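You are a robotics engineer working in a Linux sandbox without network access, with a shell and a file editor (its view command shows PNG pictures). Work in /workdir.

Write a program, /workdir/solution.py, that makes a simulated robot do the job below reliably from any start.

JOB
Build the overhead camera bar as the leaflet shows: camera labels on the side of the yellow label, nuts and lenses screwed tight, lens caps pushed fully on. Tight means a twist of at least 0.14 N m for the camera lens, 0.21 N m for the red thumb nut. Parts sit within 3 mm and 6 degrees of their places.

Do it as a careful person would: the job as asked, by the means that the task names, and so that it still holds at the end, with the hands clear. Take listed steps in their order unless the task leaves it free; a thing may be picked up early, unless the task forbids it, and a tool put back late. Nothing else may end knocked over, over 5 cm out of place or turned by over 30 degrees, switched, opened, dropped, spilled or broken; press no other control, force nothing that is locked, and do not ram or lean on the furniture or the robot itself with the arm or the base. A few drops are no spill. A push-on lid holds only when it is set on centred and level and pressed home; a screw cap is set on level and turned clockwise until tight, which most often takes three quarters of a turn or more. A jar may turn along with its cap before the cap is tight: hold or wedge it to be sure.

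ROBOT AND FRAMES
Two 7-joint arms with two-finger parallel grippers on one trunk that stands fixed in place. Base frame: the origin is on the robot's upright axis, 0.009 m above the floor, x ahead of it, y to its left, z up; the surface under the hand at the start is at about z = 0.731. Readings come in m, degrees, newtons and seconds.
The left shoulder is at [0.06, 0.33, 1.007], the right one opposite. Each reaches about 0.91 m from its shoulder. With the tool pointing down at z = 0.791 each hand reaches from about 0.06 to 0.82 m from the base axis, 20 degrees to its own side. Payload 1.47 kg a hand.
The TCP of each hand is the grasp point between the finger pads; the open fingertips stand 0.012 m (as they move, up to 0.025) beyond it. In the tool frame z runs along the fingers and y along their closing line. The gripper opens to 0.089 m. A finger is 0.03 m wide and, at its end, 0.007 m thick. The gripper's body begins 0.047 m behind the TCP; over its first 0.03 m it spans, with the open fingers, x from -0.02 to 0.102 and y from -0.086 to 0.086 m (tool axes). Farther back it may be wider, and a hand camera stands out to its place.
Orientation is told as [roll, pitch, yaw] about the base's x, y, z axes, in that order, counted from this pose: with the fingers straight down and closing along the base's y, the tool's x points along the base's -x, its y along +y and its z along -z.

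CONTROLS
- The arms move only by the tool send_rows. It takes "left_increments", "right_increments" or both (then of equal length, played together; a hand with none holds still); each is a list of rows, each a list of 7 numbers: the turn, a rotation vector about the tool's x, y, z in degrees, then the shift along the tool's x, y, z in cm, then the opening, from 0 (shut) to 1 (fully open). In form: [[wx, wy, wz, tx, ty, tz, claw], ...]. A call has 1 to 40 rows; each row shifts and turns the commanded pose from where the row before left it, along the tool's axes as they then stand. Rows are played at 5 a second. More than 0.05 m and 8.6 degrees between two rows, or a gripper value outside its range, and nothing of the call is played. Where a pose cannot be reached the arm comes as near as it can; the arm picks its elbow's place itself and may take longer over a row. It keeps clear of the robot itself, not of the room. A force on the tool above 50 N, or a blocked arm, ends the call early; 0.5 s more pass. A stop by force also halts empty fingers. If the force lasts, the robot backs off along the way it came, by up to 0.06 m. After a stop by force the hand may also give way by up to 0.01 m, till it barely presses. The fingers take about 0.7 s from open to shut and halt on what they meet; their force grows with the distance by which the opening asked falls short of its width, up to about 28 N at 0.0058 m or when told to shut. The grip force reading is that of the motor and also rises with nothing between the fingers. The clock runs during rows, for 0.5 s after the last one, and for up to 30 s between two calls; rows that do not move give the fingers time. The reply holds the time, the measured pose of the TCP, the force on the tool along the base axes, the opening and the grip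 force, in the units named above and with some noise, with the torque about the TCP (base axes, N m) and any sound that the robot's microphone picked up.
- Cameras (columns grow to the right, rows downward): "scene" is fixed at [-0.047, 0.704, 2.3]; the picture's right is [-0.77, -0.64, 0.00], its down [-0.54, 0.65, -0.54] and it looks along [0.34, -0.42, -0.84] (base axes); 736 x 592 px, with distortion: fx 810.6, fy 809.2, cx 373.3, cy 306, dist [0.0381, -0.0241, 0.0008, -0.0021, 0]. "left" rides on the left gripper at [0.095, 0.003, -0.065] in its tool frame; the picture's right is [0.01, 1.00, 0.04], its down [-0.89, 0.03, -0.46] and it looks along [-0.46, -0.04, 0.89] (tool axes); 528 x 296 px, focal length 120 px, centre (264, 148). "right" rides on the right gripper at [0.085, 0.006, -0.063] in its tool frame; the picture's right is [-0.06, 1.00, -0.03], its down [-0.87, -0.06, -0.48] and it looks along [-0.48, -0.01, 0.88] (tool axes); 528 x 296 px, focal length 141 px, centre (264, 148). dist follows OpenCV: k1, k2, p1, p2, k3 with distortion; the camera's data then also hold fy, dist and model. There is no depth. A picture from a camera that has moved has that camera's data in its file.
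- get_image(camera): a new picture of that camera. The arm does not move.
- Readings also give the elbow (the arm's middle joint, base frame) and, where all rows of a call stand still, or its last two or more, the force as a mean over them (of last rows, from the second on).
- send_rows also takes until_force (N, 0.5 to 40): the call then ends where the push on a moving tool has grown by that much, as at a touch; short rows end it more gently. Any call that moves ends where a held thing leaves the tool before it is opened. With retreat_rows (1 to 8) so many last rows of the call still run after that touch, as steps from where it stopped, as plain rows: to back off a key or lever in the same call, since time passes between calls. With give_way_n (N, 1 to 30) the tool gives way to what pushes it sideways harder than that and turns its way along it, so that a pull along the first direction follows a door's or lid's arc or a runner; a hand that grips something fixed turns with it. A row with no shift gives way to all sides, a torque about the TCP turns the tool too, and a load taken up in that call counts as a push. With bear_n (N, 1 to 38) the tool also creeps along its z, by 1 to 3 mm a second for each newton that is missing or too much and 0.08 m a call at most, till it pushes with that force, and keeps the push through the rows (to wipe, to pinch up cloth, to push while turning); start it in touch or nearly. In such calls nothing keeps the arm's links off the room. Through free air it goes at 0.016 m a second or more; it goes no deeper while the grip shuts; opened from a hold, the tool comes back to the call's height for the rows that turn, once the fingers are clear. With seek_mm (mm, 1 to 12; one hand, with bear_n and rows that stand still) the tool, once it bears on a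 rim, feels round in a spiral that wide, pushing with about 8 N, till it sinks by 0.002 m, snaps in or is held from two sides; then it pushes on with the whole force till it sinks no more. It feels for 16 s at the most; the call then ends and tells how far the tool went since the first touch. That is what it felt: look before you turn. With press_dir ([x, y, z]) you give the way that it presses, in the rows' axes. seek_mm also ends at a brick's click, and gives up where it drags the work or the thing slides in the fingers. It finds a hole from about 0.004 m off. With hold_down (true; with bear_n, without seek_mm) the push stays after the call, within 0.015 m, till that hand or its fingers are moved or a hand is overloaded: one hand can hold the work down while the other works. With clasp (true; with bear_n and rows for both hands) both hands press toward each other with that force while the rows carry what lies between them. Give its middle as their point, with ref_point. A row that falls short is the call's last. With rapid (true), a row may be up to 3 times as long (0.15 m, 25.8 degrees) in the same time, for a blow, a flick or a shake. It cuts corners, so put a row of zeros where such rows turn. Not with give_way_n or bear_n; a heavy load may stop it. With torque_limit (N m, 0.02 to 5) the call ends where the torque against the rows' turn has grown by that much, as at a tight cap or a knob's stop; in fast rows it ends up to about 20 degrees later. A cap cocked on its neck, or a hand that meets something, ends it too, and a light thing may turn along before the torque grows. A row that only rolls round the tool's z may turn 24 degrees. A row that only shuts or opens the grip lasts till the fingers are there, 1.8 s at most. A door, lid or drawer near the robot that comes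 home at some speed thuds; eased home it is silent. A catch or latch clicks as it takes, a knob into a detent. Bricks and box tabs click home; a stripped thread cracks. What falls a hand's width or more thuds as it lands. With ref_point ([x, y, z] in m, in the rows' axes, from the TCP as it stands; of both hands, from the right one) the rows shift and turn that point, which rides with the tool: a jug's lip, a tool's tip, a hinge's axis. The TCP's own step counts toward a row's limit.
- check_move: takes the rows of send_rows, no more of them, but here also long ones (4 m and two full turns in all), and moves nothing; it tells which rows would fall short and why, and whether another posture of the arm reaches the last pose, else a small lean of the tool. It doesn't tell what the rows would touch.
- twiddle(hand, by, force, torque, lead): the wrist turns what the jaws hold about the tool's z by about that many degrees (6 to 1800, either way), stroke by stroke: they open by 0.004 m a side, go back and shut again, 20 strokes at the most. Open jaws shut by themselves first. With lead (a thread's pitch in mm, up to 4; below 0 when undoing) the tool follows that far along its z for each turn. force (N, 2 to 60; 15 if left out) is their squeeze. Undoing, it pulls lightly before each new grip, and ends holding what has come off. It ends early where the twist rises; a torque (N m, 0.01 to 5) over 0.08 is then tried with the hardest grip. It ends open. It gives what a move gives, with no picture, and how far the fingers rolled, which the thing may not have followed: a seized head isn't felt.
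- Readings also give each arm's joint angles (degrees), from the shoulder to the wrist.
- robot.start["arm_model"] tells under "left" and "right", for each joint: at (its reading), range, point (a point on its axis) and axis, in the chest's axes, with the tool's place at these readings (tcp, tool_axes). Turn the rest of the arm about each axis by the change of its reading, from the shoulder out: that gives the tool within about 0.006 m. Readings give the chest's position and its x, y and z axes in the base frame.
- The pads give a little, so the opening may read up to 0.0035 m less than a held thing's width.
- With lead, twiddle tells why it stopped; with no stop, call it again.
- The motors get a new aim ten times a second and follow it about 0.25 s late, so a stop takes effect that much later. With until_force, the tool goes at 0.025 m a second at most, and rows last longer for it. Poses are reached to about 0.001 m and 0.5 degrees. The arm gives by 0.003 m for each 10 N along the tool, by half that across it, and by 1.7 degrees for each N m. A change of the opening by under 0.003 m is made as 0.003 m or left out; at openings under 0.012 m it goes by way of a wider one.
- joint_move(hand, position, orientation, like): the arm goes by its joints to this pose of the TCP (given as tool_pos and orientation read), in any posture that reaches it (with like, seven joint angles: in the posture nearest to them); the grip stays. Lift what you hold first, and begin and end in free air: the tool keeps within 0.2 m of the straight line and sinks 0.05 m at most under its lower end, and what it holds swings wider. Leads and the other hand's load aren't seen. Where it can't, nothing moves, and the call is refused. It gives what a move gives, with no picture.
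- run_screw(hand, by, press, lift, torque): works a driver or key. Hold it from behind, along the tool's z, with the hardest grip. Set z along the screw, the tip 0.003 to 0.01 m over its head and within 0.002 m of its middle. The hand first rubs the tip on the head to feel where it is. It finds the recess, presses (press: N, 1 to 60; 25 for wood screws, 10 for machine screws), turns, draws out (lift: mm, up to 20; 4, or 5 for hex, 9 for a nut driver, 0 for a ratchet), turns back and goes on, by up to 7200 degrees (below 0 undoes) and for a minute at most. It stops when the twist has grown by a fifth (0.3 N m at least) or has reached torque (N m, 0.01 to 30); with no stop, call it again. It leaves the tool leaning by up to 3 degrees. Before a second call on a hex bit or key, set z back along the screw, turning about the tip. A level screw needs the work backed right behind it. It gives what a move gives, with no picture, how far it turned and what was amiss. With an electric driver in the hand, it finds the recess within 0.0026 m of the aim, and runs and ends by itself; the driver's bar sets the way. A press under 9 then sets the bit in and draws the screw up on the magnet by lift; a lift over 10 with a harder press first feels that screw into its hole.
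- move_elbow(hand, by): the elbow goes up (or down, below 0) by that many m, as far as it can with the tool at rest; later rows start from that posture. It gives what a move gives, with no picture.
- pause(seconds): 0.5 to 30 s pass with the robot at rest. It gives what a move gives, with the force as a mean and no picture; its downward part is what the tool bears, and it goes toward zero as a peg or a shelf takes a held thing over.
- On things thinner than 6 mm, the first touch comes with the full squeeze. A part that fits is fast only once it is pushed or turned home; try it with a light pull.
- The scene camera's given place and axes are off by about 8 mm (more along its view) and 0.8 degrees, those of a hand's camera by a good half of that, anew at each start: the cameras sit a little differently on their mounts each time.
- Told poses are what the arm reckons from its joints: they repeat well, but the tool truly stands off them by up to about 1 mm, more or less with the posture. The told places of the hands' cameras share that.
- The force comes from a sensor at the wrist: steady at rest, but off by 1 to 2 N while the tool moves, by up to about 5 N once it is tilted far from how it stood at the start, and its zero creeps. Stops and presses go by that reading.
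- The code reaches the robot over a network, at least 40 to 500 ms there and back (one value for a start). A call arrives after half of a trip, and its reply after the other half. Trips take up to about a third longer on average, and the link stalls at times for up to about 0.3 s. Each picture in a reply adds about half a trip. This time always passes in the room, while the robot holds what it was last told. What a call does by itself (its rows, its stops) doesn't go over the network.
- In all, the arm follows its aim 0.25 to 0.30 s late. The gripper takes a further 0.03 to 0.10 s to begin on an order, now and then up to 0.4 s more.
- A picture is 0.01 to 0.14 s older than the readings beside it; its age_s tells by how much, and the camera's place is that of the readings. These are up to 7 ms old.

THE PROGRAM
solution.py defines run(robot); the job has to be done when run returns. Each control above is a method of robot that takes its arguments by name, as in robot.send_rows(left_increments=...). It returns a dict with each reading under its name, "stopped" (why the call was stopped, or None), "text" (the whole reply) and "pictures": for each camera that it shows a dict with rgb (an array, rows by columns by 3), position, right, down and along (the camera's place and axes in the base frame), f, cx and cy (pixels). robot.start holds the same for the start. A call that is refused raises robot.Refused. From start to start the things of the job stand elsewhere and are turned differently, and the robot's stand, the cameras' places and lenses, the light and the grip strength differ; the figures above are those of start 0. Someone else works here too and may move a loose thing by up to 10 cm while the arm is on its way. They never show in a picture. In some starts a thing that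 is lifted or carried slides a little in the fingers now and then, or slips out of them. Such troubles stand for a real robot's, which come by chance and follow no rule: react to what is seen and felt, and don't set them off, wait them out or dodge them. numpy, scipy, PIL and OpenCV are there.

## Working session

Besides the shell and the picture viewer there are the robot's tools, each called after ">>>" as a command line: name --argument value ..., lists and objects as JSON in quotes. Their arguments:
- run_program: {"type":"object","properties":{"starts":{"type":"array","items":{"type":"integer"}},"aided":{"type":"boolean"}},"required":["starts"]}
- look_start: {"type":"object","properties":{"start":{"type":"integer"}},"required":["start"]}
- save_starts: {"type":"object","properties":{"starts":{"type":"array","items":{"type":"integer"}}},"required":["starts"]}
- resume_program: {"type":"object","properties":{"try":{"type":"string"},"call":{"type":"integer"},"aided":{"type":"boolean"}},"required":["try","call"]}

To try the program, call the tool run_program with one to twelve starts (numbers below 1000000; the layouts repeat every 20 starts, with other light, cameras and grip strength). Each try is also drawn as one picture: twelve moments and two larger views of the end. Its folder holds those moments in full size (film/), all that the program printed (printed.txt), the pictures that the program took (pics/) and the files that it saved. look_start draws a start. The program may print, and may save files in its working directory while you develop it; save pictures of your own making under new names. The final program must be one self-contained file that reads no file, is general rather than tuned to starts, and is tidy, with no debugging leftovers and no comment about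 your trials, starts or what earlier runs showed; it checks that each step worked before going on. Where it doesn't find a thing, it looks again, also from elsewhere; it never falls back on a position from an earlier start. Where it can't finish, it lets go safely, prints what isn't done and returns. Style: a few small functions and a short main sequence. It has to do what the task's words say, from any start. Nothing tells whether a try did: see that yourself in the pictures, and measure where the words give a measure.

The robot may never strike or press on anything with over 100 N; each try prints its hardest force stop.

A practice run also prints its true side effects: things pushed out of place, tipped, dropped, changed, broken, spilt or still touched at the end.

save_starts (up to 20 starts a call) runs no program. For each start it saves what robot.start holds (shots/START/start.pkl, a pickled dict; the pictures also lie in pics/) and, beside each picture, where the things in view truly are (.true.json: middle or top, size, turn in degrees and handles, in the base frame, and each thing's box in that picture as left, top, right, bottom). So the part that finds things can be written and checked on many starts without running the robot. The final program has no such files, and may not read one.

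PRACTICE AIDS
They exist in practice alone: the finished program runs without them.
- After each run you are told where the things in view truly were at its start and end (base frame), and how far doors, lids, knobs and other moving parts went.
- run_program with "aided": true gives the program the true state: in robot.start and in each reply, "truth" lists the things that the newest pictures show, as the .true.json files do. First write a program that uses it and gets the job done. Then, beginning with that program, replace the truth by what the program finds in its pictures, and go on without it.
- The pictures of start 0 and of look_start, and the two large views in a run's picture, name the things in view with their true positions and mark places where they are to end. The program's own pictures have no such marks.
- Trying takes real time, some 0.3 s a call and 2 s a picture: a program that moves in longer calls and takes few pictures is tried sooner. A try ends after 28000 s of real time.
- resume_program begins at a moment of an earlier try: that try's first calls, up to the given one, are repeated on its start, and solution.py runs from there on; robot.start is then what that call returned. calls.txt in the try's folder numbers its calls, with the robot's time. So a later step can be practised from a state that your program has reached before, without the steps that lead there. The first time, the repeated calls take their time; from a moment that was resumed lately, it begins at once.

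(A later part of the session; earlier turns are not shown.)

```bash
cd /workdir && ls && wc -l src/* && cat build.sh
```

```text
__pycache__
build.sh
dev
pics
runs
shots
solution.py
src
start0
tmp
   94 src/a_core.py
  139 src/b_arm.py
  236 src/c_shapes.py
  202 src/d_view.py
  215 src/e_find.py
  221 src/f_bench.py
  154 src/g_plan.py
  138 src/h_handle.py
  113 src/z_main.py
 1512 total
#!/bin/bash
# build.sh [extra files...]: concatenates src into solution.py
cd /workdir
if [ $# -gt 0 ]; then cat src/[a-y]_*.py "$@" > solution.py; else cat src/*.py > solution.py; fi
python3 -m py_compile solution.py && wc -l solution.py
```

```bash
cd /workdir && cat src/a_core.py src/b_arm.py src/c_shapes.py
```

```text
"""Builds the overhead camera bar: cameras, spacers, plate, nuts, lenses, ring lights, caps.

Lengths are in metres and angles in degrees; a pose is a 4 x 4 matrix in the base frame.
"""
import contextlib
import itertools
from copy import copy
from dataclasses import dataclass, replace
from functools import cache, cached_property

import cv2
import numpy as np
from scipy import ndimage
from scipy.spatial.distance import cdist
from scipy.spatial.transform import Rotation

MM = 0.001
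X, Y, Z = np.eye(3)
LEVEL = X + Y
norm = np.linalg.norm


class Trouble(Exception):
    """A step did not go as planned."""


# ---------------------------------------------------------------- poses

def shift(x=0.0, y=0.0, z=0.0):
    pose = np.eye(4)
    pose[:3, 3] = x, y, z
    return pose


def turn(x=0.0, y=0.0, z=0.0):
    pose = np.eye(4)
    pose[:3, :3] = cv2.Rodrigues(np.radians([x, y, z]))[0]
    return pose


def inv(pose):
    return np.linalg.inv(pose)


def apply(pose, points):
    return np.asarray(points) @ pose[:3, :3].T + pose[:3, 3]


def unit(v):
    return v / np.maximum(norm(v, axis=-1, keepdims=True), 1e-12)


def wrap(angle, period=360):
    return (angle + period / 2) % period - period / 2


def heading(v):
    return np.degrees(np.arctan2(v[1], v[0]))


def angle_about(axis, a, b):
    return np.degrees(np.arctan2(axis @ np.cross(a, b), a @ b))


def turn_between(a, b):
    """The rotation vector, in a's axes, that turns pose a into pose b."""
    return Rotation.from_matrix(a[:3, :3].T @ b[:3, :3]).as_rotvec(degrees=True)


def at_height(pose, z):
    return shift(z=z - pose[2, 3]) @ pose


def tool_pose(point, yaw, lean=0.0):
    """Fingers down and the hand camera towards yaw; a lean tips the fingers that way."""
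    return shift(*point) @ turn(z=yaw) @ turn(x=180) @ turn(y=lean)


def way(start, goal, step, spin=0.0, eased=False):
    """Poses on the straight line to the goal, turning by spin about the upright on the way."""
    rest = turn_between(turn(z=spin) @ start, goal)
    line = goal[:3, 3] - start[:3, 3]
    count = int(max(norm(line) / step, (abs(spin) + norm(rest)) / 8.4)) + 1
    strides = [0.5] + [1] * (count - 1) + [0.4, 0.1] if eased else [1] * count
    return [shift(*start[:3, 3] + line * t) @ turn(z=spin * t) @ shift(*-start[:3, 3]) @ start @ turn(*rest * t)
            for t in np.cumsum(strides) / count]


def camera_pose(picture):
    pose = shift(*picture["position"])
    pose[:3, :3] = Rotation.from_matrix(np.c_[picture["right"], picture["down"], picture["along"]]).as_matrix()
    return pose


# ---------------------------------------------------------------- arms

FULL_OPENING = 0.089
WRIST_DROP, WRIST_OFFSET = 0.247, 0.076
UPPER_ARM, FOREARM = 0.2977, 0.3512
UPPER_ARM_BEND, FOREARM_BEND = 10.16, 12.75


def finger_length(opening):
    """How far the fingertips stand beyond the TCP; they swing out on links as they close."""
    return np.sqrt(0.055 ** 2 - (opening / 2 - 0.009) ** 2) - 0.0297


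class Arm:
    def __init__(self, robot, name):
        self.robot, self.name = robot, name
        self.side = 1 if name == "left" else -1
        self.reply = robot.start
        self.shoulder = np.add(robot.start["chest position"], robot.start["arm_model"][name]["point"][0])
        self.aim = self.pose
        self.claw, self.held = 1.0, None
        self.mount = inv(self.pose) @ camera_pose(robot.get_image(camera=name)["pictures"][name])
        self.mount_error, self.calibrated, self.white = np.eye(4), False, np.full(3, 180.0)

    def read(self, what):
        return np.array(self.reply[f"{self.name}_{what}"])

    @property
    def pose(self):
        roll, pitch, yaw = self.read("orientation")
        return shift(*self.read("tool_pos")) @ turn(z=yaw) @ turn(y=pitch) @ turn(x=roll) @ turn(y=180)

    @property
    def holding(self):
        return bool(self.held) and self.read("opening") > 2 * self.held.extent(Y) - 6 * MM

    def joints(self, pose, margin=1.0):
        """The joint angles that reach a pose with the elbow up and a margin to the arm's limits, or None."""
        along = pose[:3, 2]
        flange = pose[:3, 3] - WRIST_DROP * along - self.shoulder
        forearm = unit(flange * [1, 1, 0]) - 0.3 * Z
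        for _ in range(5):
            offset = unit(forearm - (forearm @ along) * along)
            wrist = flange - WRIST_OFFSET * offset
            reach, out = norm(wrist), unit(wrist * [1, 1, 0])
            rise = np.arcsin(wrist[2] / reach)
            at_shoulder, at_wrist = (np.arccos(np.clip((a * a + reach ** 2 - b * b) / (2 * a * reach), -1, 1))
                                     for a, b in ((UPPER_ARM, FOREARM), (FOREARM, UPPER_ARM)))
            slope = rise - at_wrist - np.radians(FOREARM_BEND)
            forearm = np.cos(slope) * out + np.sin(slope) * Z
        hinge = unit(np.cross(forearm, along))
        second = 90 - np.degrees(rise + at_shoulder) - UPPER_ARM_BEND
        angles = [-self.side * heading(out), second, 0.0, 90 - np.degrees(slope) - second,
                  -self.side * angle_about(forearm, np.cross(Z, out), hinge), angle_about(hinge, forearm, along),
                  self.side * angle_about(-along, offset, pose[:3, 0])]
        fits = (0.18 + 0.02 * margin < reach < UPPER_ARM + FOREARM - 0.008 * margin and wrist[0] > 0.06 * margin
                and norm((flange + self.shoulder)[:2]) > 0.24 + 0.03 * margin and angles[0] < 68 - 8 * margin
                and abs(angles[4]) < 130 and 10 + 5 * margin < angles[5] < 150 and abs(angles[6]) < 180 - 30 * margin)
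        return angles if fits else None

    def bearing(self, pose):
        return heading(pose[:3, 3] - WRIST_DROP * pose[:3, 2] - self.shoulder)

    def yaw(self, pose):
        """The yaw of a tool pose, counted on as the wrist would have to turn."""
        return self.bearing(pose) + wrap(heading(pose[:3, 1]) + 90 - self.bearing(pose))

    def drawn_in(self, pose):
        """An upright pose near the shoulder, in about the same direction and as high."""
        spot = self.shoulder + 0.42 * turn(z=np.clip(self.bearing(pose), -55, 55))[:3, 0]
        return at_height(tool_pose(spot, self.yaw(pose)), pose[2, 3])

    def call(self, control, **arguments):
        """Works a control of the robot; returns why it stopped early, if it did."""
        try:
            self.reply = getattr(self.robot, control)(**arguments)
        except self.robot.Refused as refusal:
            raise Trouble(f"{control} was refused: {refusal}") from refusal
        self.aim = self.pose
        return self.reply["stopped"]

    def play(self, poses, **options):
        """Sends the tool through the poses, one row each."""
        for first in range(0, len(poses), 40):
            chain = [self.aim] + poses[first:first + 40]
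            rows = [[*turn_between(a, b).tolist(), *(100 * (inv(a) @ b)[:3, 3]).tolist(), self.claw]
                    for a, b in zip(chain, chain[1:])]
            if stopped := self.call("send_rows", **{self.name + "_increments": rows}, **options):
                return stopped
            if norm(chain[-1][:3, 3] - self.aim[:3, 3]) > 8 * MM and first + 40 >= len(poses):
                self.swing(self.pose, self.read("joint angles").tolist())
                return "the arm fell short"
            if "bear_n" not in options:
                self.aim = chain[-1]
        return None

    def way(self, start, goal, step=0.03):
        return way(start, goal, step, self.yaw(goal) - self.yaw(start), eased=True)

    def move(self, goal, step=0.03):
        """A move through free air."""
        if stopped := self.play(self.way(self.aim, goal, step)):
            raise Trouble(stopped)

    def lower(self, height, step, force):
        """Goes straight down to a height unless something pushes back; returns how far short it stopped."""
        start = self.aim
        if self.play(way(start, at_height(start, height), step), until_force=force):
            self.aim = at_height(start, self.pose[2, 3])
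        return self.aim[2, 3] - height

    def descend(self, height):
        """Goes straight down to a height through what should be free air."""
        if self.lower(height, 5 * MM, 4):
            raise Trouble("the hand met something")

    def wiggle(self, radius):
        """Rubs round in a small spiral while pressing down lightly."""
        self.play([shift(*radius * np.sin(np.pi * k / 18) * turn(z=60 * k)[:2, 0], -1.3 * MM) @ self.aim
                   for k in range(19)])

    def swing(self, goal, posture=None):
        """A move by the joints, which sets the commanded pose anew and, with no posture given, the elbow upright."""
        angles = Rotation.from_matrix((goal @ turn(y=180))[:3, :3]).as_euler("xyz", degrees=True)
        if not (posture := posture or self.joints(goal, margin=0)):
            raise Trouble("a pose is out of reach")
        if stopped := self.call("joint_move", hand=self.name, position=goal[:3, 3].tolist(),
                                orientation=angles.tolist(), like=np.array(posture).tolist()):
            raise Trouble(stopped)
        self.aim = goal

    def set_opening(self, opening):
        self.claw = float(np.clip(opening / FULL_OPENING, 0, 1))
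        self.play([self.aim])

    def look(self):
        return View(self, self.robot.get_image(camera=self.name)["pictures"][self.name], self.read("opening"))


# ---------------------------------------------------------------- shapes

@dataclass
class Solid:
    """An upright box with round corners, or a cylinder; one without a colour is a hole."""
    centre: np.ndarray
    half: np.ndarray
    corner: float
    colour: tuple

    @cached_property
    def outline(self):
        """Points round its foot, and the direction of the outline at each."""
        angles = (np.arange(65) + 0.5) * np.pi / 32
        rim = np.c_[np.cos(angles), np.sin(angles)]
        rim = np.sign(rim) * (self.half[:2] - self.corner) + rim * self.corner
        along = np.r_[0, np.cumsum(norm(np.diff(rim, axis=0), axis=1))]
        stops = np.linspace(0, along[-1], 4 * int(3 + along[-1] / 0.01), endpoint=False)
        points, ahead = (np.stack([np.interp(at, along, rim[:, 0]), np.interp(at, along, rim[:, 1]), 0 * at], 1)
                         for at in (stops, stops + 1e-4))
        return points + self.centre - self.half * Z, unit(ahead - points)

    def faces(self):
        """Points on its faces, and at each the outward normal times the area that it stands for."""
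        foot, direction = (values[::2] for values in self.outline)
        height = 2 * self.half * Z
        side = np.cross(direction, height / 3) * norm(foot[1] - foot[0])
        grid = np.mgrid[-4:5, -4:5, 0:1].reshape(3, -1).T * self.half / 4.5 + self.centre
        grid = grid[self.distance(grid) < 0]
        top = 0 * grid + Z * self.half[0] * self.half[1] / 4.5 ** 2
        return (np.vstack([grid + height / 2, grid - height / 2] + [foot + height * k / 6 for k in (1, 3, 5)]),
                np.vstack([top, -top] + [side] * 3))

    def edges(self, eye):
        """Points on the edges that may show from the eye, and the edges' directions."""
        foot, direction = self.outline
        height = 2 * self.half * Z
        if height[2] < 2 * MM:
            return foot + height, direction
        points, directions = [foot, foot + height], [direction, direction]
        if self.colour and self.distance(eye * LEVEL + self.centre * Z) > MM:
            bearing = wrap(heading((foot - eye).T) - heading(self.centre - eye))
            rungs = np.linspace(0, 1, int(2 + height[2] / 0.0025))[1:-1, None]
            points += [foot[bearing.argmin()] + rungs * height, foot[bearing.argmax()] + rungs * height]
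            directions += [Z + 0 * rungs] * 2
        return np.vstack(points), np.vstack(directions)

    def distance(self, points):
        beyond = np.abs(points - self.centre) - self.half
        inset = beyond[..., :2] + self.corner
        across = norm(np.maximum(inset, 0), axis=-1) + np.minimum(inset.max(-1), 0) - self.corner
        return np.maximum(across, beyond[..., 2])

    def hides(self, points, eye):
        """Whether it stands between each point and the eye."""
        start, ray, half = points - self.centre, eye - points + 1e-9, self.half - 0.3 * MM
        is_round = self.corner >= self.half[0]
        half[:2] -= 0 if is_round else 0.3 * self.corner
        ends = np.sort([(-half - start) / ray, (half - start) / ray], axis=0)
        enter, leave = np.maximum(ends[0].max(-1), 0), np.minimum(ends[1].min(-1), 1)
        if is_round:
            length = (ray[..., :2] ** 2).sum(-1)
            nearest = -(start[..., :2] * ray[..., :2]).sum(-1) / length
            chord = np.sqrt(np.maximum(nearest ** 2 + (half[0] ** 2 - (start[..., :2] ** 2).sum(-1)) / length, 0))
            enter, leave = np.maximum(enter, nearest - chord), np.minimum(leave, nearest + chord)
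        return enter < leave


def box(colour, length, width, low, high, corner=0.0, x=0.0, y=0.0):
    """A solid from measures in millimetres."""
    return Solid(np.array([x, y, (low + high) / 2]) * MM, np.array([length, width, high - low]) * MM / 2,
                 corner * MM, colour)


def disc(colour, diameter, low, high, x=0.0, y=0.0):
    return box(colour, diameter, diameter, low, high, diameter / 2, x, y)


class Shape:
    def __init__(self, *solids):
        self.solids = solids
        self.bodies = [solid for solid in solids if solid.colour and solid.half[:2].min() > 2 * MM]
        low = np.min([solid.centre - solid.half for solid in self.bodies], axis=0)
        high = np.max([solid.centre + solid.half for solid in self.bodies], axis=0)
        self.bounds = Solid((low + high) / 2, (high - low) / 2, 0.0, HOLE)

    @cached_property
    def skin(self):
        """The points of the faces that lie open, their weighted normals and their colours."""
        faces = [(*solid.faces(), solid.colour) for solid in self.solids if solid.colour]
        points, normals, colours = map(np.vstack, zip(*(np.broadcast_arrays(*face) for face in faces)))
        bare = np.all([solid.distance(points + unit(normals) * (1e-4 if solid.colour else -1e-4)) > 0
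                       for solid in self.solids], axis=0)
        return points[bare], normals[bare], colours[bare]


# Colours are shares of the table's own; sizes are nominal, and their common scale is measured.
HOLE, PALE, DARK, BLUE = None, (0.95, 0.97, 1.04), (0.3, 0.3, 0.34), (0.24, 0.37, 0.68)
YELLOW, RED, ORANGE = (1.0, 0.8, 0.28), (0.66, 0.23, 0.21), (1.0, 0.55, 0.28)
POCKETS, STUDS = (-125, 0, 125), (-62.5, 62.5)
PRINTED_CAPS = [disc(ORANGE, 22, -1, 0.2, 45.4, y) for y in (-32.5, -97.5, -162.5)]
SHAPES = {
    "bar": Shape(box(PALE, 350, 56, 0, 20, 3), box(YELLOW, 110, 2, 4, 18, y=-27.3),
                 *(box(HOLE, 42.5, 42.5, 14, 20, x=x) for x in POCKETS), *(disc(PALE, 6, 20, 71.5, x) for x in STUDS)),
    "plate": Shape(box(DARK, 310, 46, 0, 5, 5), *(disc(HOLE, 34, 0, 5, x) for x in POCKETS),
                   *(disc(HOLE, 7, 0, 5, x) for x in STUDS)),
    "camera": Shape(box(BLUE, 40, 40, 0, 36, 2.5), box(PALE, 33, 2, 12, 31, y=-19.3), box(DARK, 13, 2, 17, 23, y=19.3),
                    disc(DARK, 32, 36, 44), disc(HOLE, 27.5, 38, 44)),
    "cap": Shape(disc(ORANGE, 38, 0, 12), disc(HOLE, 33.2, 0, 9)),
    "nut": Shape(disc(RED, 27, 5, 17), disc(RED, 14, 0, 5), disc(HOLE, 7, 0, 17)),
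    "lens": Shape(disc(PALE, 25.4, 0, 4), disc(DARK, 32, 4, 38), disc(PALE, 32.4, 20, 22.5), disc(DARK, 30.5, 38, 40)),
    "ring light": Shape(disc(PALE, 54, 0, 14), disc(HOLE, 33.2, 0, 14)),
    "spacer": Shape(disc(PALE, 17.6, 0, 30), disc(HOLE, 7, 0, 30)),
    "printed caps": Shape(*PRINTED_CAPS),
    "all printed caps": Shape(*PRINTED_CAPS, *(box(ORANGE, 14, 19, -1, 0.2, 6, 71 + 11.6 * k, 100 + 53.5 * k)
                                               for k in (-1, 0, 1))),
    "leaflet": Shape(box(PALE, 320, 410, -1, 0, x=160)),
    "leaflet stand": Shape(box(PALE, 330, 412, -200, 3, x=162)),
    "plate rest": Shape(*(box(PALE, 20, 50, -11, 0, x=x) for x in STUDS)),
}


@cache
def hand_shape(gap):
    """The gripper in its tool frame, with each finger so many millimetres from the middle."""
    tip = finger_length(2 * gap * MM) / MM
    fingers = [solid for side in (1, -1) for solid in (
        box(DARK, 31, 8, tip - 25, tip, y=side * (gap + 4)), box(DARK, 32, 14, tip - 50, tip - 25, y=side * (gap + 7)),
        box(DARK, 36, 24, -50, tip - 45, y=side * (gap + 18)))]
    return Shape(*fingers, box(DARK, 40, 2 * gap + 86, -80, -47), box(PALE, 76, 110, -160, -62))


@cache
def hand_points(gap):
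    """Points all over the gripper, its plug and camera, and the wrist."""
    rest = Shape(box(DARK, 26, 38, -122, -77, x=-45), box(DARK, 40, 34, -110, -58, x=90), disc(PALE, 110, -240, -150))
    return np.vstack([hand_shape(gap).skin[0][::2], rest.skin[0][::2]])


@dataclass(eq=False)
class Thing:
    kind: str
    pose: np.ndarray
    scale: float = 1.0
    score: float = 0.0

    @cached_property
    def shape(self):
        return SHAPES[self.kind]

    @property
    def frame(self):
        """From the measures of its shape to the base frame."""
        return self.pose @ np.diag([self.scale] * 3 + [1])

    @property
    def centre(self):
        return apply(self.frame, self.shape.bounds.centre)

    @property
    def foot(self):
        return self.centre[2] - self.extent(Z)

    @property
    def upright(self):
        return self.pose[2, 2] > 0.5 and not self.askew

    @property
    def lying(self):
        return abs(self.pose[2, 2]) < 0.7

    @property
    def askew(self):
        return np.abs(self.pose[2, :3]).max() < 0.99999

    @property
    def points(self):
        return apply(self.frame, self.shape.skin[0])

    def extent(self, direction):
        """How far it reaches from its centre along one of its axes, given in the base frame."""
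        return self.scale * self.shape.bounds.half[np.abs(direction @ self.pose[:3, :3]).argmax()]

    def moved(self, pose):
        twin = copy(self)
        twin.pose = pose
        return twin

    def resized(self, scale):
        twin = replace(self, scale=scale)
        return twin.moved(shift(*(self.centre - twin.centre) * LEVEL) @ self.pose)

    def turned(self, rotation, floor):
        """A copy, turned about its own centre and axes, that rests on the floor."""
        twin = self.moved(self.pose @ rotation)
        return self.moved(shift(*self.centre * LEVEL + (floor + twin.extent(Z)) * Z - twin.centre) @ twin.pose)

    def levelled(self):
        up = self.pose[2, :3]
        rotation, _ = Rotation.align_vectors(up, up * (np.abs(up) == np.abs(up).max()))
        return self.turned(turn(*rotation.as_rotvec(degrees=True)), self.foot)

    def distance(self, points):
        """How near the nearest point comes to it, up to 0.1 m."""
        local = apply(inv(self.frame), np.atleast_2d(points))
        local = local[self.shape.bounds.distance(local) < 0.1]
        return min(solid.distance(local).min() for solid in self.shape.bodies) * self.scale if len(local) else 0.1

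    def overlap(self, other):
        """The share of it that lies inside another thing."""
        points, normals, _ = self.shape.skin
        points = apply(inv(other.frame) @ self.frame, points - 2 * MM * unit(normals))
        filled, hollow = np.zeros((2, len(points)), bool)
        for solid in other.shape.solids:
            (filled if solid.colour else hollow)[solid.distance(points) < 0] = True
        return np.average(filled & ~hollow, weights=norm(normals, axis=1))

    def hides(self, points, eye):
        back = inv(self.frame)
        points, eye = apply(back, points), apply(back, eye)
        hidden = self.shape.bounds.hides(points, eye)
        if hidden.any():
            hidden[hidden] = np.any([solid.hides(points[hidden], eye) for solid in self.shape.bodies], axis=0)
        return hidden

    def top_view(self):
        """The points of it that show from above, the area that each stands for, and their colours."""
        _, normals, colours = self.shape.skin
        return self.points, np.maximum(normals @ self.pose[2, :3], 0) * ~self.hides(self.points, 10 * Z), colours

    def edges(self, eye):
        """Points and directions, in its own measures, of the edges that may show from the eye."""
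        eye = apply(inv(self.frame), eye)
        return map(np.vstack, zip(*(solid.edges(eye) for solid in self.shape.solids)))
```

```bash
cd /workdir && cat src/d_view.py src/e_find.py
```

```text
# ---------------------------------------------------------------- measuring in pictures

TABLE_GUESS = 0.74
CORNERS = np.array(list(itertools.product((-1, 1), repeat=3)))


def sample(image, pixels):
    flat = np.float32(pixels).reshape(len(pixels), -1, 2)
    values = cv2.remap(image, flat, None, cv2.INTER_LINEAR, borderMode=cv2.BORDER_REPLICATE)
    return values.reshape(pixels.shape[:-1] + image.shape[2:])


def likeness(seen, colour):
    """How alike two colours are, from 0 to 1; a shadow counts for less than the hue, in which strong colours vary."""
    wanted = np.log(np.add(colour, 0.1))
    gap = np.log(seen + 0.1) - wanted
    return np.exp(-(gap.mean(-1) / 0.7) ** 2 - (gap.std(-1) / (0.25 + 0.2 * wanted.std(-1))) ** 2)


class View:
    """A picture from a hand camera."""

    def __init__(self, arm, picture, opening):
        self.arm, self.told = arm, camera_pose(picture)
        self.tool = self.told @ inv(arm.mount)
        self.held = arm.held and arm.held.moved(self.tool @ arm.held.pose)
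        self.focal, self.middle = picture["f"], np.array([picture["cx"], picture["cy"]]) - 0.5
        self.rgb = cv2.GaussianBlur(np.float32(picture["rgb"]), (0, 0), 0.7)
        self.clear = self.outside([apply(self.tool, solid.centre + CORNERS * solid.half)
                                   for solid in hand_shape(round(opening / 2 / MM)).solids], 2 if arm.calibrated else 8)
        tabletop = np.mgrid[0.38:0.77:0.01, -0.4:0.4:0.01, 0:1].reshape(3, -1).T + TABLE_GUESS * Z
        tabletop = tabletop[self.shows(tabletop) & (norm(tabletop - self.eye, axis=1) < 0.4)]
        if len(tabletop) > 300:
            arm.white = np.percentile(sample(self.rgb, self.project(tabletop)), 65, axis=0)
        self.white = np.float32(arm.white)

    @property
    def pose(self):
        return self.told @ self.arm.mount_error

    @property
    def eye(self):
        return self.pose[:3, 3]

    def project(self, points):
        local = apply(inv(self.pose), points)
        return local[..., :2] / np.maximum(local[..., 2:], 5 * MM) * self.focal + self.middle

    def outside(self, hulls, margin):
        """Marks the pixels that lie more than a margin outside the hull of each set of points."""
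        covered = np.zeros(self.rgb.shape[:2], np.uint8)
        for points in hulls:
            cv2.fillConvexPoly(covered, cv2.convexHull(np.int32(self.project(points).round())), 1)
        return ndimage.binary_erosion(covered == 0, iterations=margin)

    def without(self, things):
        """The same view with some things blotted out."""
        view = copy(self)
        view.clear = self.clear & self.outside(
            [apply(thing.frame, np.vstack([solid.outline[0], solid.outline[0] + 2 * solid.half * Z]))
             for thing in things if norm(thing.centre - self.eye) < 0.55 for solid in thing.shape.bodies], 3)
        return view

    def colours(self, points):
        return sample(self.rgb, self.project(points)) / self.white

    def shows(self, points, things=()):
        """Whether each point is in the picture, and behind neither the gripper nor the things."""
        pixels = np.clip(self.project(points).round(), 0, np.array(self.clear.shape[::-1]) - 1).astype(int)
        shown = self.clear[pixels[..., 1], pixels[..., 0]]
        for thing in things:
            shown[shown] = ~thing.hides(points[shown], self.eye)
        return shown

    def blockers(self, thing, others):
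        """The thing itself and those of the others that may stand before it."""
        sight = np.linspace(thing.centre, self.eye, 20)
        return {thing} | {other for other in (*others, self.held) if other and norm(sight - other.centre, axis=1).min()
                          < norm(thing.shape.bounds.half) + norm(other.shape.bounds.half)}

    def compare(self, thing, others):
        """The area in pixels over which a thing has its proper colours, and the area that it should show."""
        points, normals, colours = thing.shape.skin
        points, normals = apply(thing.frame, points), normals @ thing.pose[:3, :3].T
        areas = (normals * (self.eye - points)).sum(1) * self.focal ** 2 / norm(self.eye - points, axis=1) ** 3
        shown = areas > 0
        shown[shown] = self.shows(points[shown], self.blockers(thing, others))
        lit = colours * (0.6 + 0.4 * np.maximum(unit(normals)[:, 2:], 0))
        return areas * shown @ likeness(self.colours(points), lit), areas @ shown

    def contrast(self, pixels, normals):
        """The change of colour across each pixel, as a share of the brightness there."""
        ahead, behind = sample(self.rgb, pixels + 0.7 * normals), sample(self.rgb, pixels - 0.7 * normals)
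        return norm(ahead - behind, axis=-1), norm(ahead + behind, axis=-1) / 2 + 40

    def edges(self, thing, others=()):
        """The points of a thing's edges that should show, their pixels and their normals in the picture."""
        points, directions = thing.edges(self.eye)
        shown = self.shows(apply(thing.frame, points), self.blockers(thing, others))
        points, directions = points[shown], directions[shown]
        pixels = self.project(apply(thing.frame, points))
        along = unit(self.project(apply(thing.frame, points + 1e-4 * directions)) - pixels)
        return points, pixels, along[:, ::-1] * [1, -1]

    def match(self, thing, others=(), slack=0):
        """Finds a thing's edges, which may lie some pixels (slack) from where they are expected."""
        points, pixels, normals = self.edges(thing, others)
        if len(points) < 20:
            return None
        if slack:
            shifts = np.mgrid[-slack:slack + 1, -slack:slack + 1].reshape(2, -1).T
            change, level = self.contrast(pixels[:, None] + shifts, normals[:, None])
            pixels = pixels + shifts[np.tanh(change / level / 0.2).mean(0).argmax()]
        steps = np.arange(-2.5, 2.6, 0.25)
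        change, level = self.contrast(pixels[:, None] + steps[:, None] * normals[:, None], normals[:, None])
        change /= level.mean(1, keepdims=True)
        peaks = (change == ndimage.maximum_filter1d(change, 3)) & (np.abs(steps) < 2.5)
        best = (change * peaks * np.exp(-steps ** 2 / 6)).argmax(1)
        strength = (change * peaks)[np.arange(len(best)), best]
        crest = np.maximum(change - 0.7 * strength[:, None], 1e-9) * (np.abs(steps - steps[best, None]) < 1.3)
        offsets = crest @ steps / crest.sum(1)
        return Match(self, thing, points, pixels + offsets[:, None] * normals, normals, np.tanh(strength / 0.1) ** 2)


@dataclass
class Match:
    """Where a view shows points of a thing's edges."""
    view: View
    thing: Thing
    points: np.ndarray
    pixels: np.ndarray
    normals: np.ndarray
    weights: np.ndarray

    def misses(self):
        return ((self.pixels - self.view.project(apply(self.thing.frame, self.points))) * self.normals).sum(1)

    def quality(self):
        """How well the edges fit, from 0 to 1; those that all run one way, like a table's, count for little."""
        found = self.normals.T * self.weights * np.exp(-self.misses() ** 2) @ self.normals
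        return np.sqrt(abs(np.linalg.det(found)) / (np.linalg.det(self.normals.T @ self.normals) + 1))

    def slopes(self):
        """How the edges shift in the picture as the thing moves, as it grows, and as the camera moves."""
        world = apply(self.thing.frame, self.points)
        local = apply(inv(self.view.pose), world)
        pull = np.c_[self.normals, -(self.normals * local[:, :2]).sum(1) / local[:, 2]] * self.view.focal / local[:, 2:]
        push, lever = pull @ self.view.pose[:3, :3].T, world - self.thing.pose[:3, 3]
        return (np.c_[push, np.radians(np.cross(lever, push))], (push * lever).sum(1),
                -np.c_[pull, np.radians(np.cross(local, pull))])


def robust_step(slopes, matches, doubts, tolerance):
    """The change of the unknowns, each within about its doubt, that best removes the misses."""
    misses = np.concatenate([match.misses() for match in matches])
    weights = np.concatenate([match.weights for match in matches]) / (1 + (misses / tolerance) ** 2) ** 2
    scaled = np.vstack(slopes) * doubts
    return doubts * np.linalg.solve(scaled.T * weights @ scaled + np.eye(len(doubts)), scaled.T * weights @ misses)


def nudged(pose, step):
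    return shift(*pose[:3, 3] + step[:3]) @ turn(*step[3:]) @ shift(*-pose[:3, 3]) @ pose


FLAT, UP_AND_DOWN, FREE = np.array([[0.01, 0.01, 0, 0, 0, 5], [0, 0, 0.01, 0, 0, 0], [0.01] * 3 + [5] * 3])


def fit(thing, views, others=(), doubts=FLAT, slack=4):
    """Moves a thing to where the views show it; returns how well its edges then fit, from 0 to 1."""
    for search in (slack, 0, 0):
        matches = [match for view in views if (match := view.match(thing, others, search))]
        if not matches:
            return 0.0
        for tolerance in (2 + search, 1.5, 0.8, 0.8):
            step = robust_step([match.slopes()[0] for match in matches], matches, doubts, tolerance)
            thing.pose = nudged(thing.pose, step)
    return np.average([match.quality() for match in matches], weights=[len(match.points) for match in matches])


def adjust(things, views, arms):
    """Fits the things, their common size and the cameras' seats on the hands to all views at once."""
    doubts = np.r_[0.05, ([0.005] * 3 + [0.5] * 3) * 2, np.tile(FLAT, len(things))]
    for search in (7, 3, 0, 0, 0):
        matches = [match for view in views for thing in things
                   if norm((thing.centre - view.eye)[:2]) < 0.25 and (match := view.match(thing, things, search))]
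        for tolerance in (2 + search, 1.5 + search / 2, 1.5, 0.8):
            slopes = []
            for match in matches:
                block = np.zeros((len(match.points), len(doubts)))
                of_arm, of_thing = 1 + 6 * arms.index(match.view.arm), 13 + 6 * things.index(match.thing)
                block[:, of_thing:of_thing + 6], block[:, 0], block[:, of_arm:of_arm + 6] = match.slopes()
                slopes.append(block)
            step = robust_step(slopes, matches, doubts, tolerance)
            for arm, part in zip(arms, step[1:13].reshape(2, 6)):
                arm.mount_error = arm.mount_error @ shift(*part[:3]) @ turn(*part[3:])
            for thing, part in zip(things, step[13:].reshape(-1, 6)):
                thing.pose = nudged(thing.pose, part)
                thing.scale *= 1 + step[0]
    for arm in arms:
        arm.calibrated = True


# ---------------------------------------------------------------- finding things

CELL = 0.002
UPRIGHT, LYING, FLIPPED = np.eye(4), turn(y=-90), turn(y=180)
QUARTERS = [turn(z=90 * k) for k in range(4)]
SQUARE = ("bar", "plate", "camera")


def best_views(views, thing, count):
    points = thing.points[::7]
    worth = [view.shows(points) @ norm(points - view.eye, axis=1) ** -2 for view in views]
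    return [views[k] for k in np.argsort(worth)[::-1][:count] if worth[k] > 0]


def judge(thing, views, others, doubts=FLAT, slack=3):
    """Fits a thing to the views and notes how well its edges and colours then agree with them, from 0 to 1."""
    edges = fit(thing, views[:4], others, doubts, slack)
    alike, area = np.sum([view.compare(thing, others) for view in views[:6]] + [(0, 1)], axis=0)
    thing.score = edges * alike / area * (0.9 if thing.pose[2, 2] < -0.7 else 1)
    return thing.score


def novelty(thing, views, others):
    """1 for a thing with edges of its own, down to 0 if the other things account for them all."""
    new, total = 0.0, 1.0
    for view in views[:4]:
        if match := view.match(thing, others):
            known = [view.edges(other, others)[1:] for other in view.blockers(thing, others) - {thing}]
            same = [(cdist(match.pixels, pixels) < 2) & (np.abs(match.normals @ normals.T) > 0.8)
                    for pixels, normals in known]
            new += np.sum(match.weights * ~np.any([pairs.any(1) for pairs in same], axis=0))
            total += match.weights.sum()
    return min(new / total / 0.7, 1)


def label_tint(thing, views, others):
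    """Above 0 if a thing is warmer in tint where its label should be than its body, which is paler at a slant."""
    body, label = thing.shape.solids[:2]
    spots = list(itertools.product((-0.8, -0.7, -0.6, 0.6, 0.7, 0.8), [-1], (-0.5, 0, 0.5)))
    points = apply(thing.frame, label.centre + label.half * spots)
    tints, weights = [0.0], [10.0]
    for view in views:
        red, _, blue = np.log((view.colours(points) + 0.02) / body.colour).T
        facing = np.clip(unit(points - view.eye) @ thing.pose[:3, 1] - 0.15, 0, 0.45)
        tints.extend(red - blue - (0.4 if thing.kind == "bar" else 0.9 - facing))
        weights.extend(facing * view.shows(points, view.blockers(thing, others)) / norm(points - view.eye, axis=1) ** 2)
    return np.average(tints, weights=weights)


def top_pattern(thing, views, others):
    """Above 0 if the top of a ring light shows its twelve lamps, or if that of a cap or nut is plain."""
    angles = np.arange(48) * np.pi / 24
    radius, limit = {"ring light": (0.81, 0.008), "cap": (0.65, 0.08), "nut": (0.5, 0.12)}[thing.kind]
    body, signs, weights = thing.shape.solids[0], [0.0], [10.0]
    circle = np.c_[np.cos(angles), np.sin(angles), 0 * angles] * radius
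    points = apply(thing.frame, body.centre + body.half * (circle + Z))
    for view in views:
        shown, sight = view.shows(points, view.blockers(thing, others)), view.eye - thing.centre
        if shown.mean() > 0.4 and unit(sight) @ thing.pose[:3, 2] > 0.2:
            shades = np.log(view.colours(points[shown]).mean(1) + 0.02)
            lamps = abs(np.mean((shades - shades.mean()) * np.exp(12j * angles[shown])))
            signs.append(np.clip(lamps / limit - 1 if thing.kind == "ring light" else 1 - shades.std() / limit, -1, 1))
            weights.append(norm(sight) ** -2)
    return np.average(signs, weights=weights)


# For some things: the turns that keep their outline, and the sign that tells which of them is right.
LOOKALIKES = {"bar": (QUARTERS[::2], label_tint), "camera": (QUARTERS, label_tint),
              **dict.fromkeys(("ring light", "cap", "nut"), ([UPRIGHT, FLIPPED], top_pattern))}


def best_way_round(thing, views, others, tumbled=False, slack=3):
    """Of the ways in which a thing can lie with about the same outline, the one that fits the views best."""
    views, floor = best_views(views, thing, 12), thing.foot
    alike, sign = LOOKALIKES.get(thing.kind, ([UPRIGHT], None))
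    turns = alike
    if tumbled and thing.kind == "camera":
        turns = [tip @ spin for spin in turns for tip in [UPRIGHT, FLIPPED] + [side @ LYING for side in turns]]
    elif thing.lying and thing.kind not in SQUARE:
        turns = [turn(*thing.pose[2, :3] * angle) for angle in range(0, 360, 45)]
    elif tumbled and thing.kind == "lens":
        turns = [UPRIGHT, FLIPPED]
    best = max((thing.turned(rotation, floor) for rotation in turns),
               key=lambda option: judge(option, views, others, slack=slack))
    score = best.score
    if sign and not (best.lying and thing.kind == "nut"):
        options = [best.turned(rotation, floor) for rotation in alike]
        best = max(options, key=lambda option: sign(option, views, others) + 0.1 * (option is options[0]))
        judge(best, views, others, slack=slack)
    best.score = max(score, best.score) * novelty(best, views, others)
    return best


class Plan:
    """The table from above, put together from views without the known things, sharp for what lies at a height."""

    def __init__(self, views, height, known=()):
        eyes = np.array([view.eye[:2] for view in views])
        (x0, y0), (x1, y1) = eyes.min(0) - 0.26, eyes.max(0) + 0.26
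        self.points = np.mgrid[x0:x1:CELL, y0:y1:CELL, 0:1][..., 0].transpose(1, 2, 0) + height * Z
        screens = [thing for thing in known if thing.kind == "leaflet"]
        views = [view.without([thing for thing in known if "leaflet" not in thing.kind]) for view in views]
        total = np.full(self.points.shape[:2], 0.01)
        colours, grain = np.zeros(self.points.shape), np.zeros(total.shape, complex)
        for view, (row, column) in zip(views, np.int32((eyes - (x0, y0)) / CELL)):
            near = np.s_[max(row - 130, 0):row + 130, max(column - 130, 0):column + 130]
            points = self.points[near]
            weight = view.shows(points, screens) * (view.eye[2] - height) ** 6 / norm(points - view.eye, axis=-1) ** 8
            seen = view.colours(points)
            ahead, aside = np.gradient(np.log(seen + 0.2), axis=(0, 1))
            squared = ((ahead + 1j * aside) ** 2).mean(-1)
            grain[near] += weight * squared / (np.abs(squared) + 0.05 ** 2)
            colours[near] += weight[..., None] * seen
            total[near] += weight
        # The grain tells how sharp an edge is and, by twice its angle, which way it runs.
        self.colours, self.grain = colours / total[..., None], ndimage.gaussian_filter(grain / total, 0.7)
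        tint = np.log(ndimage.gaussian_filter(self.colours, (1, 1, 0)) + 0.02)
        self.bare = (tint.std(-1) < 0.04) & (np.abs(tint.mean(-1)) < 0.65) & (np.abs(self.grain) < 0.3)

    def table(self):
        """The cells that the large patches of bare table enclose."""
        patches = ndimage.label(ndimage.minimum_filter(self.bare, 7))[0]
        cells = np.argwhere((np.bincount(patches.ravel())[patches] * CELL ** 2 > 0.03) & (patches > 0))
        inside = np.zeros(patches.shape, np.uint8)
        return cv2.fillConvexPoly(inside, cv2.convexHull(np.int32(cells[:, ::-1])), 1) if len(cells) else inside + 1

    def free_spots(self):
        """Places with bare table all round them, those that are handiest for both arms first."""
        free = (ndimage.uniform_filter(np.float32(self.bare), 60) > 0.97) & ndimage.minimum_filter(self.bare, 25)
        spots = self.points[::25, ::25][free[::25, ::25]]
        return sorted((spot for spot in spots if spot[0] > 0.32), key=lambda spot: norm(spot[:2] - (0.42, 0)))[:25]

    def mean_over(self, image, points, weights=1.0):
        """At each cell, the mean of the weighted image over the points, counted from that cell."""
        cells = np.int32(np.round(points[:, :2] / CELL))
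        reach = np.abs(cells).max(0)
        kernel = np.zeros(2 * reach + 1, np.float32)
        np.add.at(kernel, tuple((cells + reach).T), weights / len(points))
        return cv2.filter2D(np.float32(image), -1, kernel, borderType=cv2.BORDER_CONSTANT)

    def candidates(self, model, yaws, others):
        """Copies of a model, which stands at the origin, in the places that look most like it."""
        points, directions = model.edges(10 * Z)
        points, directions = apply(model.frame, points), directions @ model.pose[:3, :3].T
        shown = np.flatnonzero(~model.hides(points, 10 * Z) & (np.abs(points[:, 2] - self.points[0, 0, 2]) < 0.012))
        shown = shown[np.unique(np.round(points[shown, :2] / CELL), axis=0, return_index=True)[1]]
        points, grain = points[shown], -(unit(directions[shown, :2]) @ [1, 1j]) ** 2
        skin, shares, colours = model.top_view()
        within = model.kind == "printed caps" or ndimage.minimum_filter(self.table(), 5)
        alike, seen = likeness(self.colours, np.average(colours, axis=0, weights=shares)) * within, self.grain * within
        best, best_yaw = np.zeros(alike.shape), np.zeros(alike.shape)
        for yaw in yaws:
            outline, turned = apply(turn(z=yaw), points), grain * np.exp(2j * np.radians(yaw))
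            score = (0.1 + self.mean_over(seen.real, outline, turned.real)
                     + self.mean_over(seen.imag, outline, turned.imag))
            score *= self.mean_over(alike, apply(turn(z=yaw), skin), shares / shares.mean())
            best, best_yaw = np.maximum(best, score), np.where(score > best, yaw, best_yaw)
        peaks = np.argwhere((best == ndimage.maximum_filter(best, 11)) & (best > 0.04))
        for row, column in sorted(peaks, key=lambda cell: -best[tuple(cell)]):
            plumb = self.points[row, column] + np.linspace(-0.02, 0.02, 9)[:, None] * Z
            guess = model.moved(shift(*plumb[0] * LEVEL) @ turn(z=best_yaw[row, column]) @ model.pose)
            if all(guess.overlap(other) < 0.2 if other.kind == "bar" else other.distance(plumb) > 4 * MM
                   for other in others):
                yield guess


def distinct(things, count):
    """So many of the best fitting things, no two of them in one place."""
    kept = []
    for thing in sorted(things, key=lambda option: -option.score):
        if all(norm(thing.centre - other.centre) > 0.018 for other in kept):
            kept.append(thing)
    return kept[:count]


def find(model, count, views, others, tumbled=False, slack=3):
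    """So many things that are most like a model, which rests upright at the origin as they should."""
    rests = [LYING] if model.kind == "lens" else [UPRIGHT]
    if tumbled and model.kind not in SQUARE:
        rests = [UPRIGHT, LYING]
    guesses, beside = [], [other for other in others if other.kind != "bar" or model.foot < other.foot + 0.015]
    for rest in (model.turned(rotation, model.pose[2, 3]) for rotation in rests if views):
        yaws = range(0, 180, 2) if rest.extent(X) > 0.1 else range(0, 180 if rest.lying else 90, 15)
        skin, shares, _ = rest.top_view()
        height = rest.centre[2] if rest.lying else np.average(skin[:, 2], weights=shares)
        guesses += itertools.islice(Plan(views, height, beside).candidates(rest, yaws, others), count + 2 + 3 * tumbled)
    found = [best_way_round(guess, views, others, tumbled, slack) for guess in guesses]
    return distinct([thing for thing in found if all(thing.overlap(other) < 0.2 for other in others)], count)


def settled(thing, views, others):
    """A copy of a thing, fitted at any height and slant; the more of it is hidden, the less its score counts."""
    thing = copy(thing)
    for slack in (3, 0):
        judge(thing, views, others, FREE, slack)
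    shown, whole = (sum(view.compare(thing, screens)[1] for view in views) for screens in (others, []))
    thing.score *= shown / (whole + 1) * novelty(thing, views, others)
    level = thing.levelled()
    return level if np.abs(level.points - thing.points)[:, 2].max() < 1.5 * MM else thing


def find_leaflet(views, table):
    """The leaflet, which leans back on a stand, by the caps in its two pictures of the finished bar."""
    def best(options):
        return max(options, key=lambda option: judge(option, best_views(views, option, 6), []), default=model)

    model = Thing("printed caps", shift(z=table) @ turn(y=-62))
    guesses = itertools.islice(Plan(views, model.centre[2]).candidates(model, range(-30, 31, 3), []), 5)
    caps = best(guess.resized(scale) for guess in guesses for scale in (0.94, 1, 1.06))
    caps = best(replace(caps.resized(scale), kind="all printed caps") for scale in np.arange(0.9, 1.11, 0.01))
    if caps.score < 0.05:
        raise Trouble("the leaflet is not to be seen")
    return replace(caps, kind="leaflet")
```

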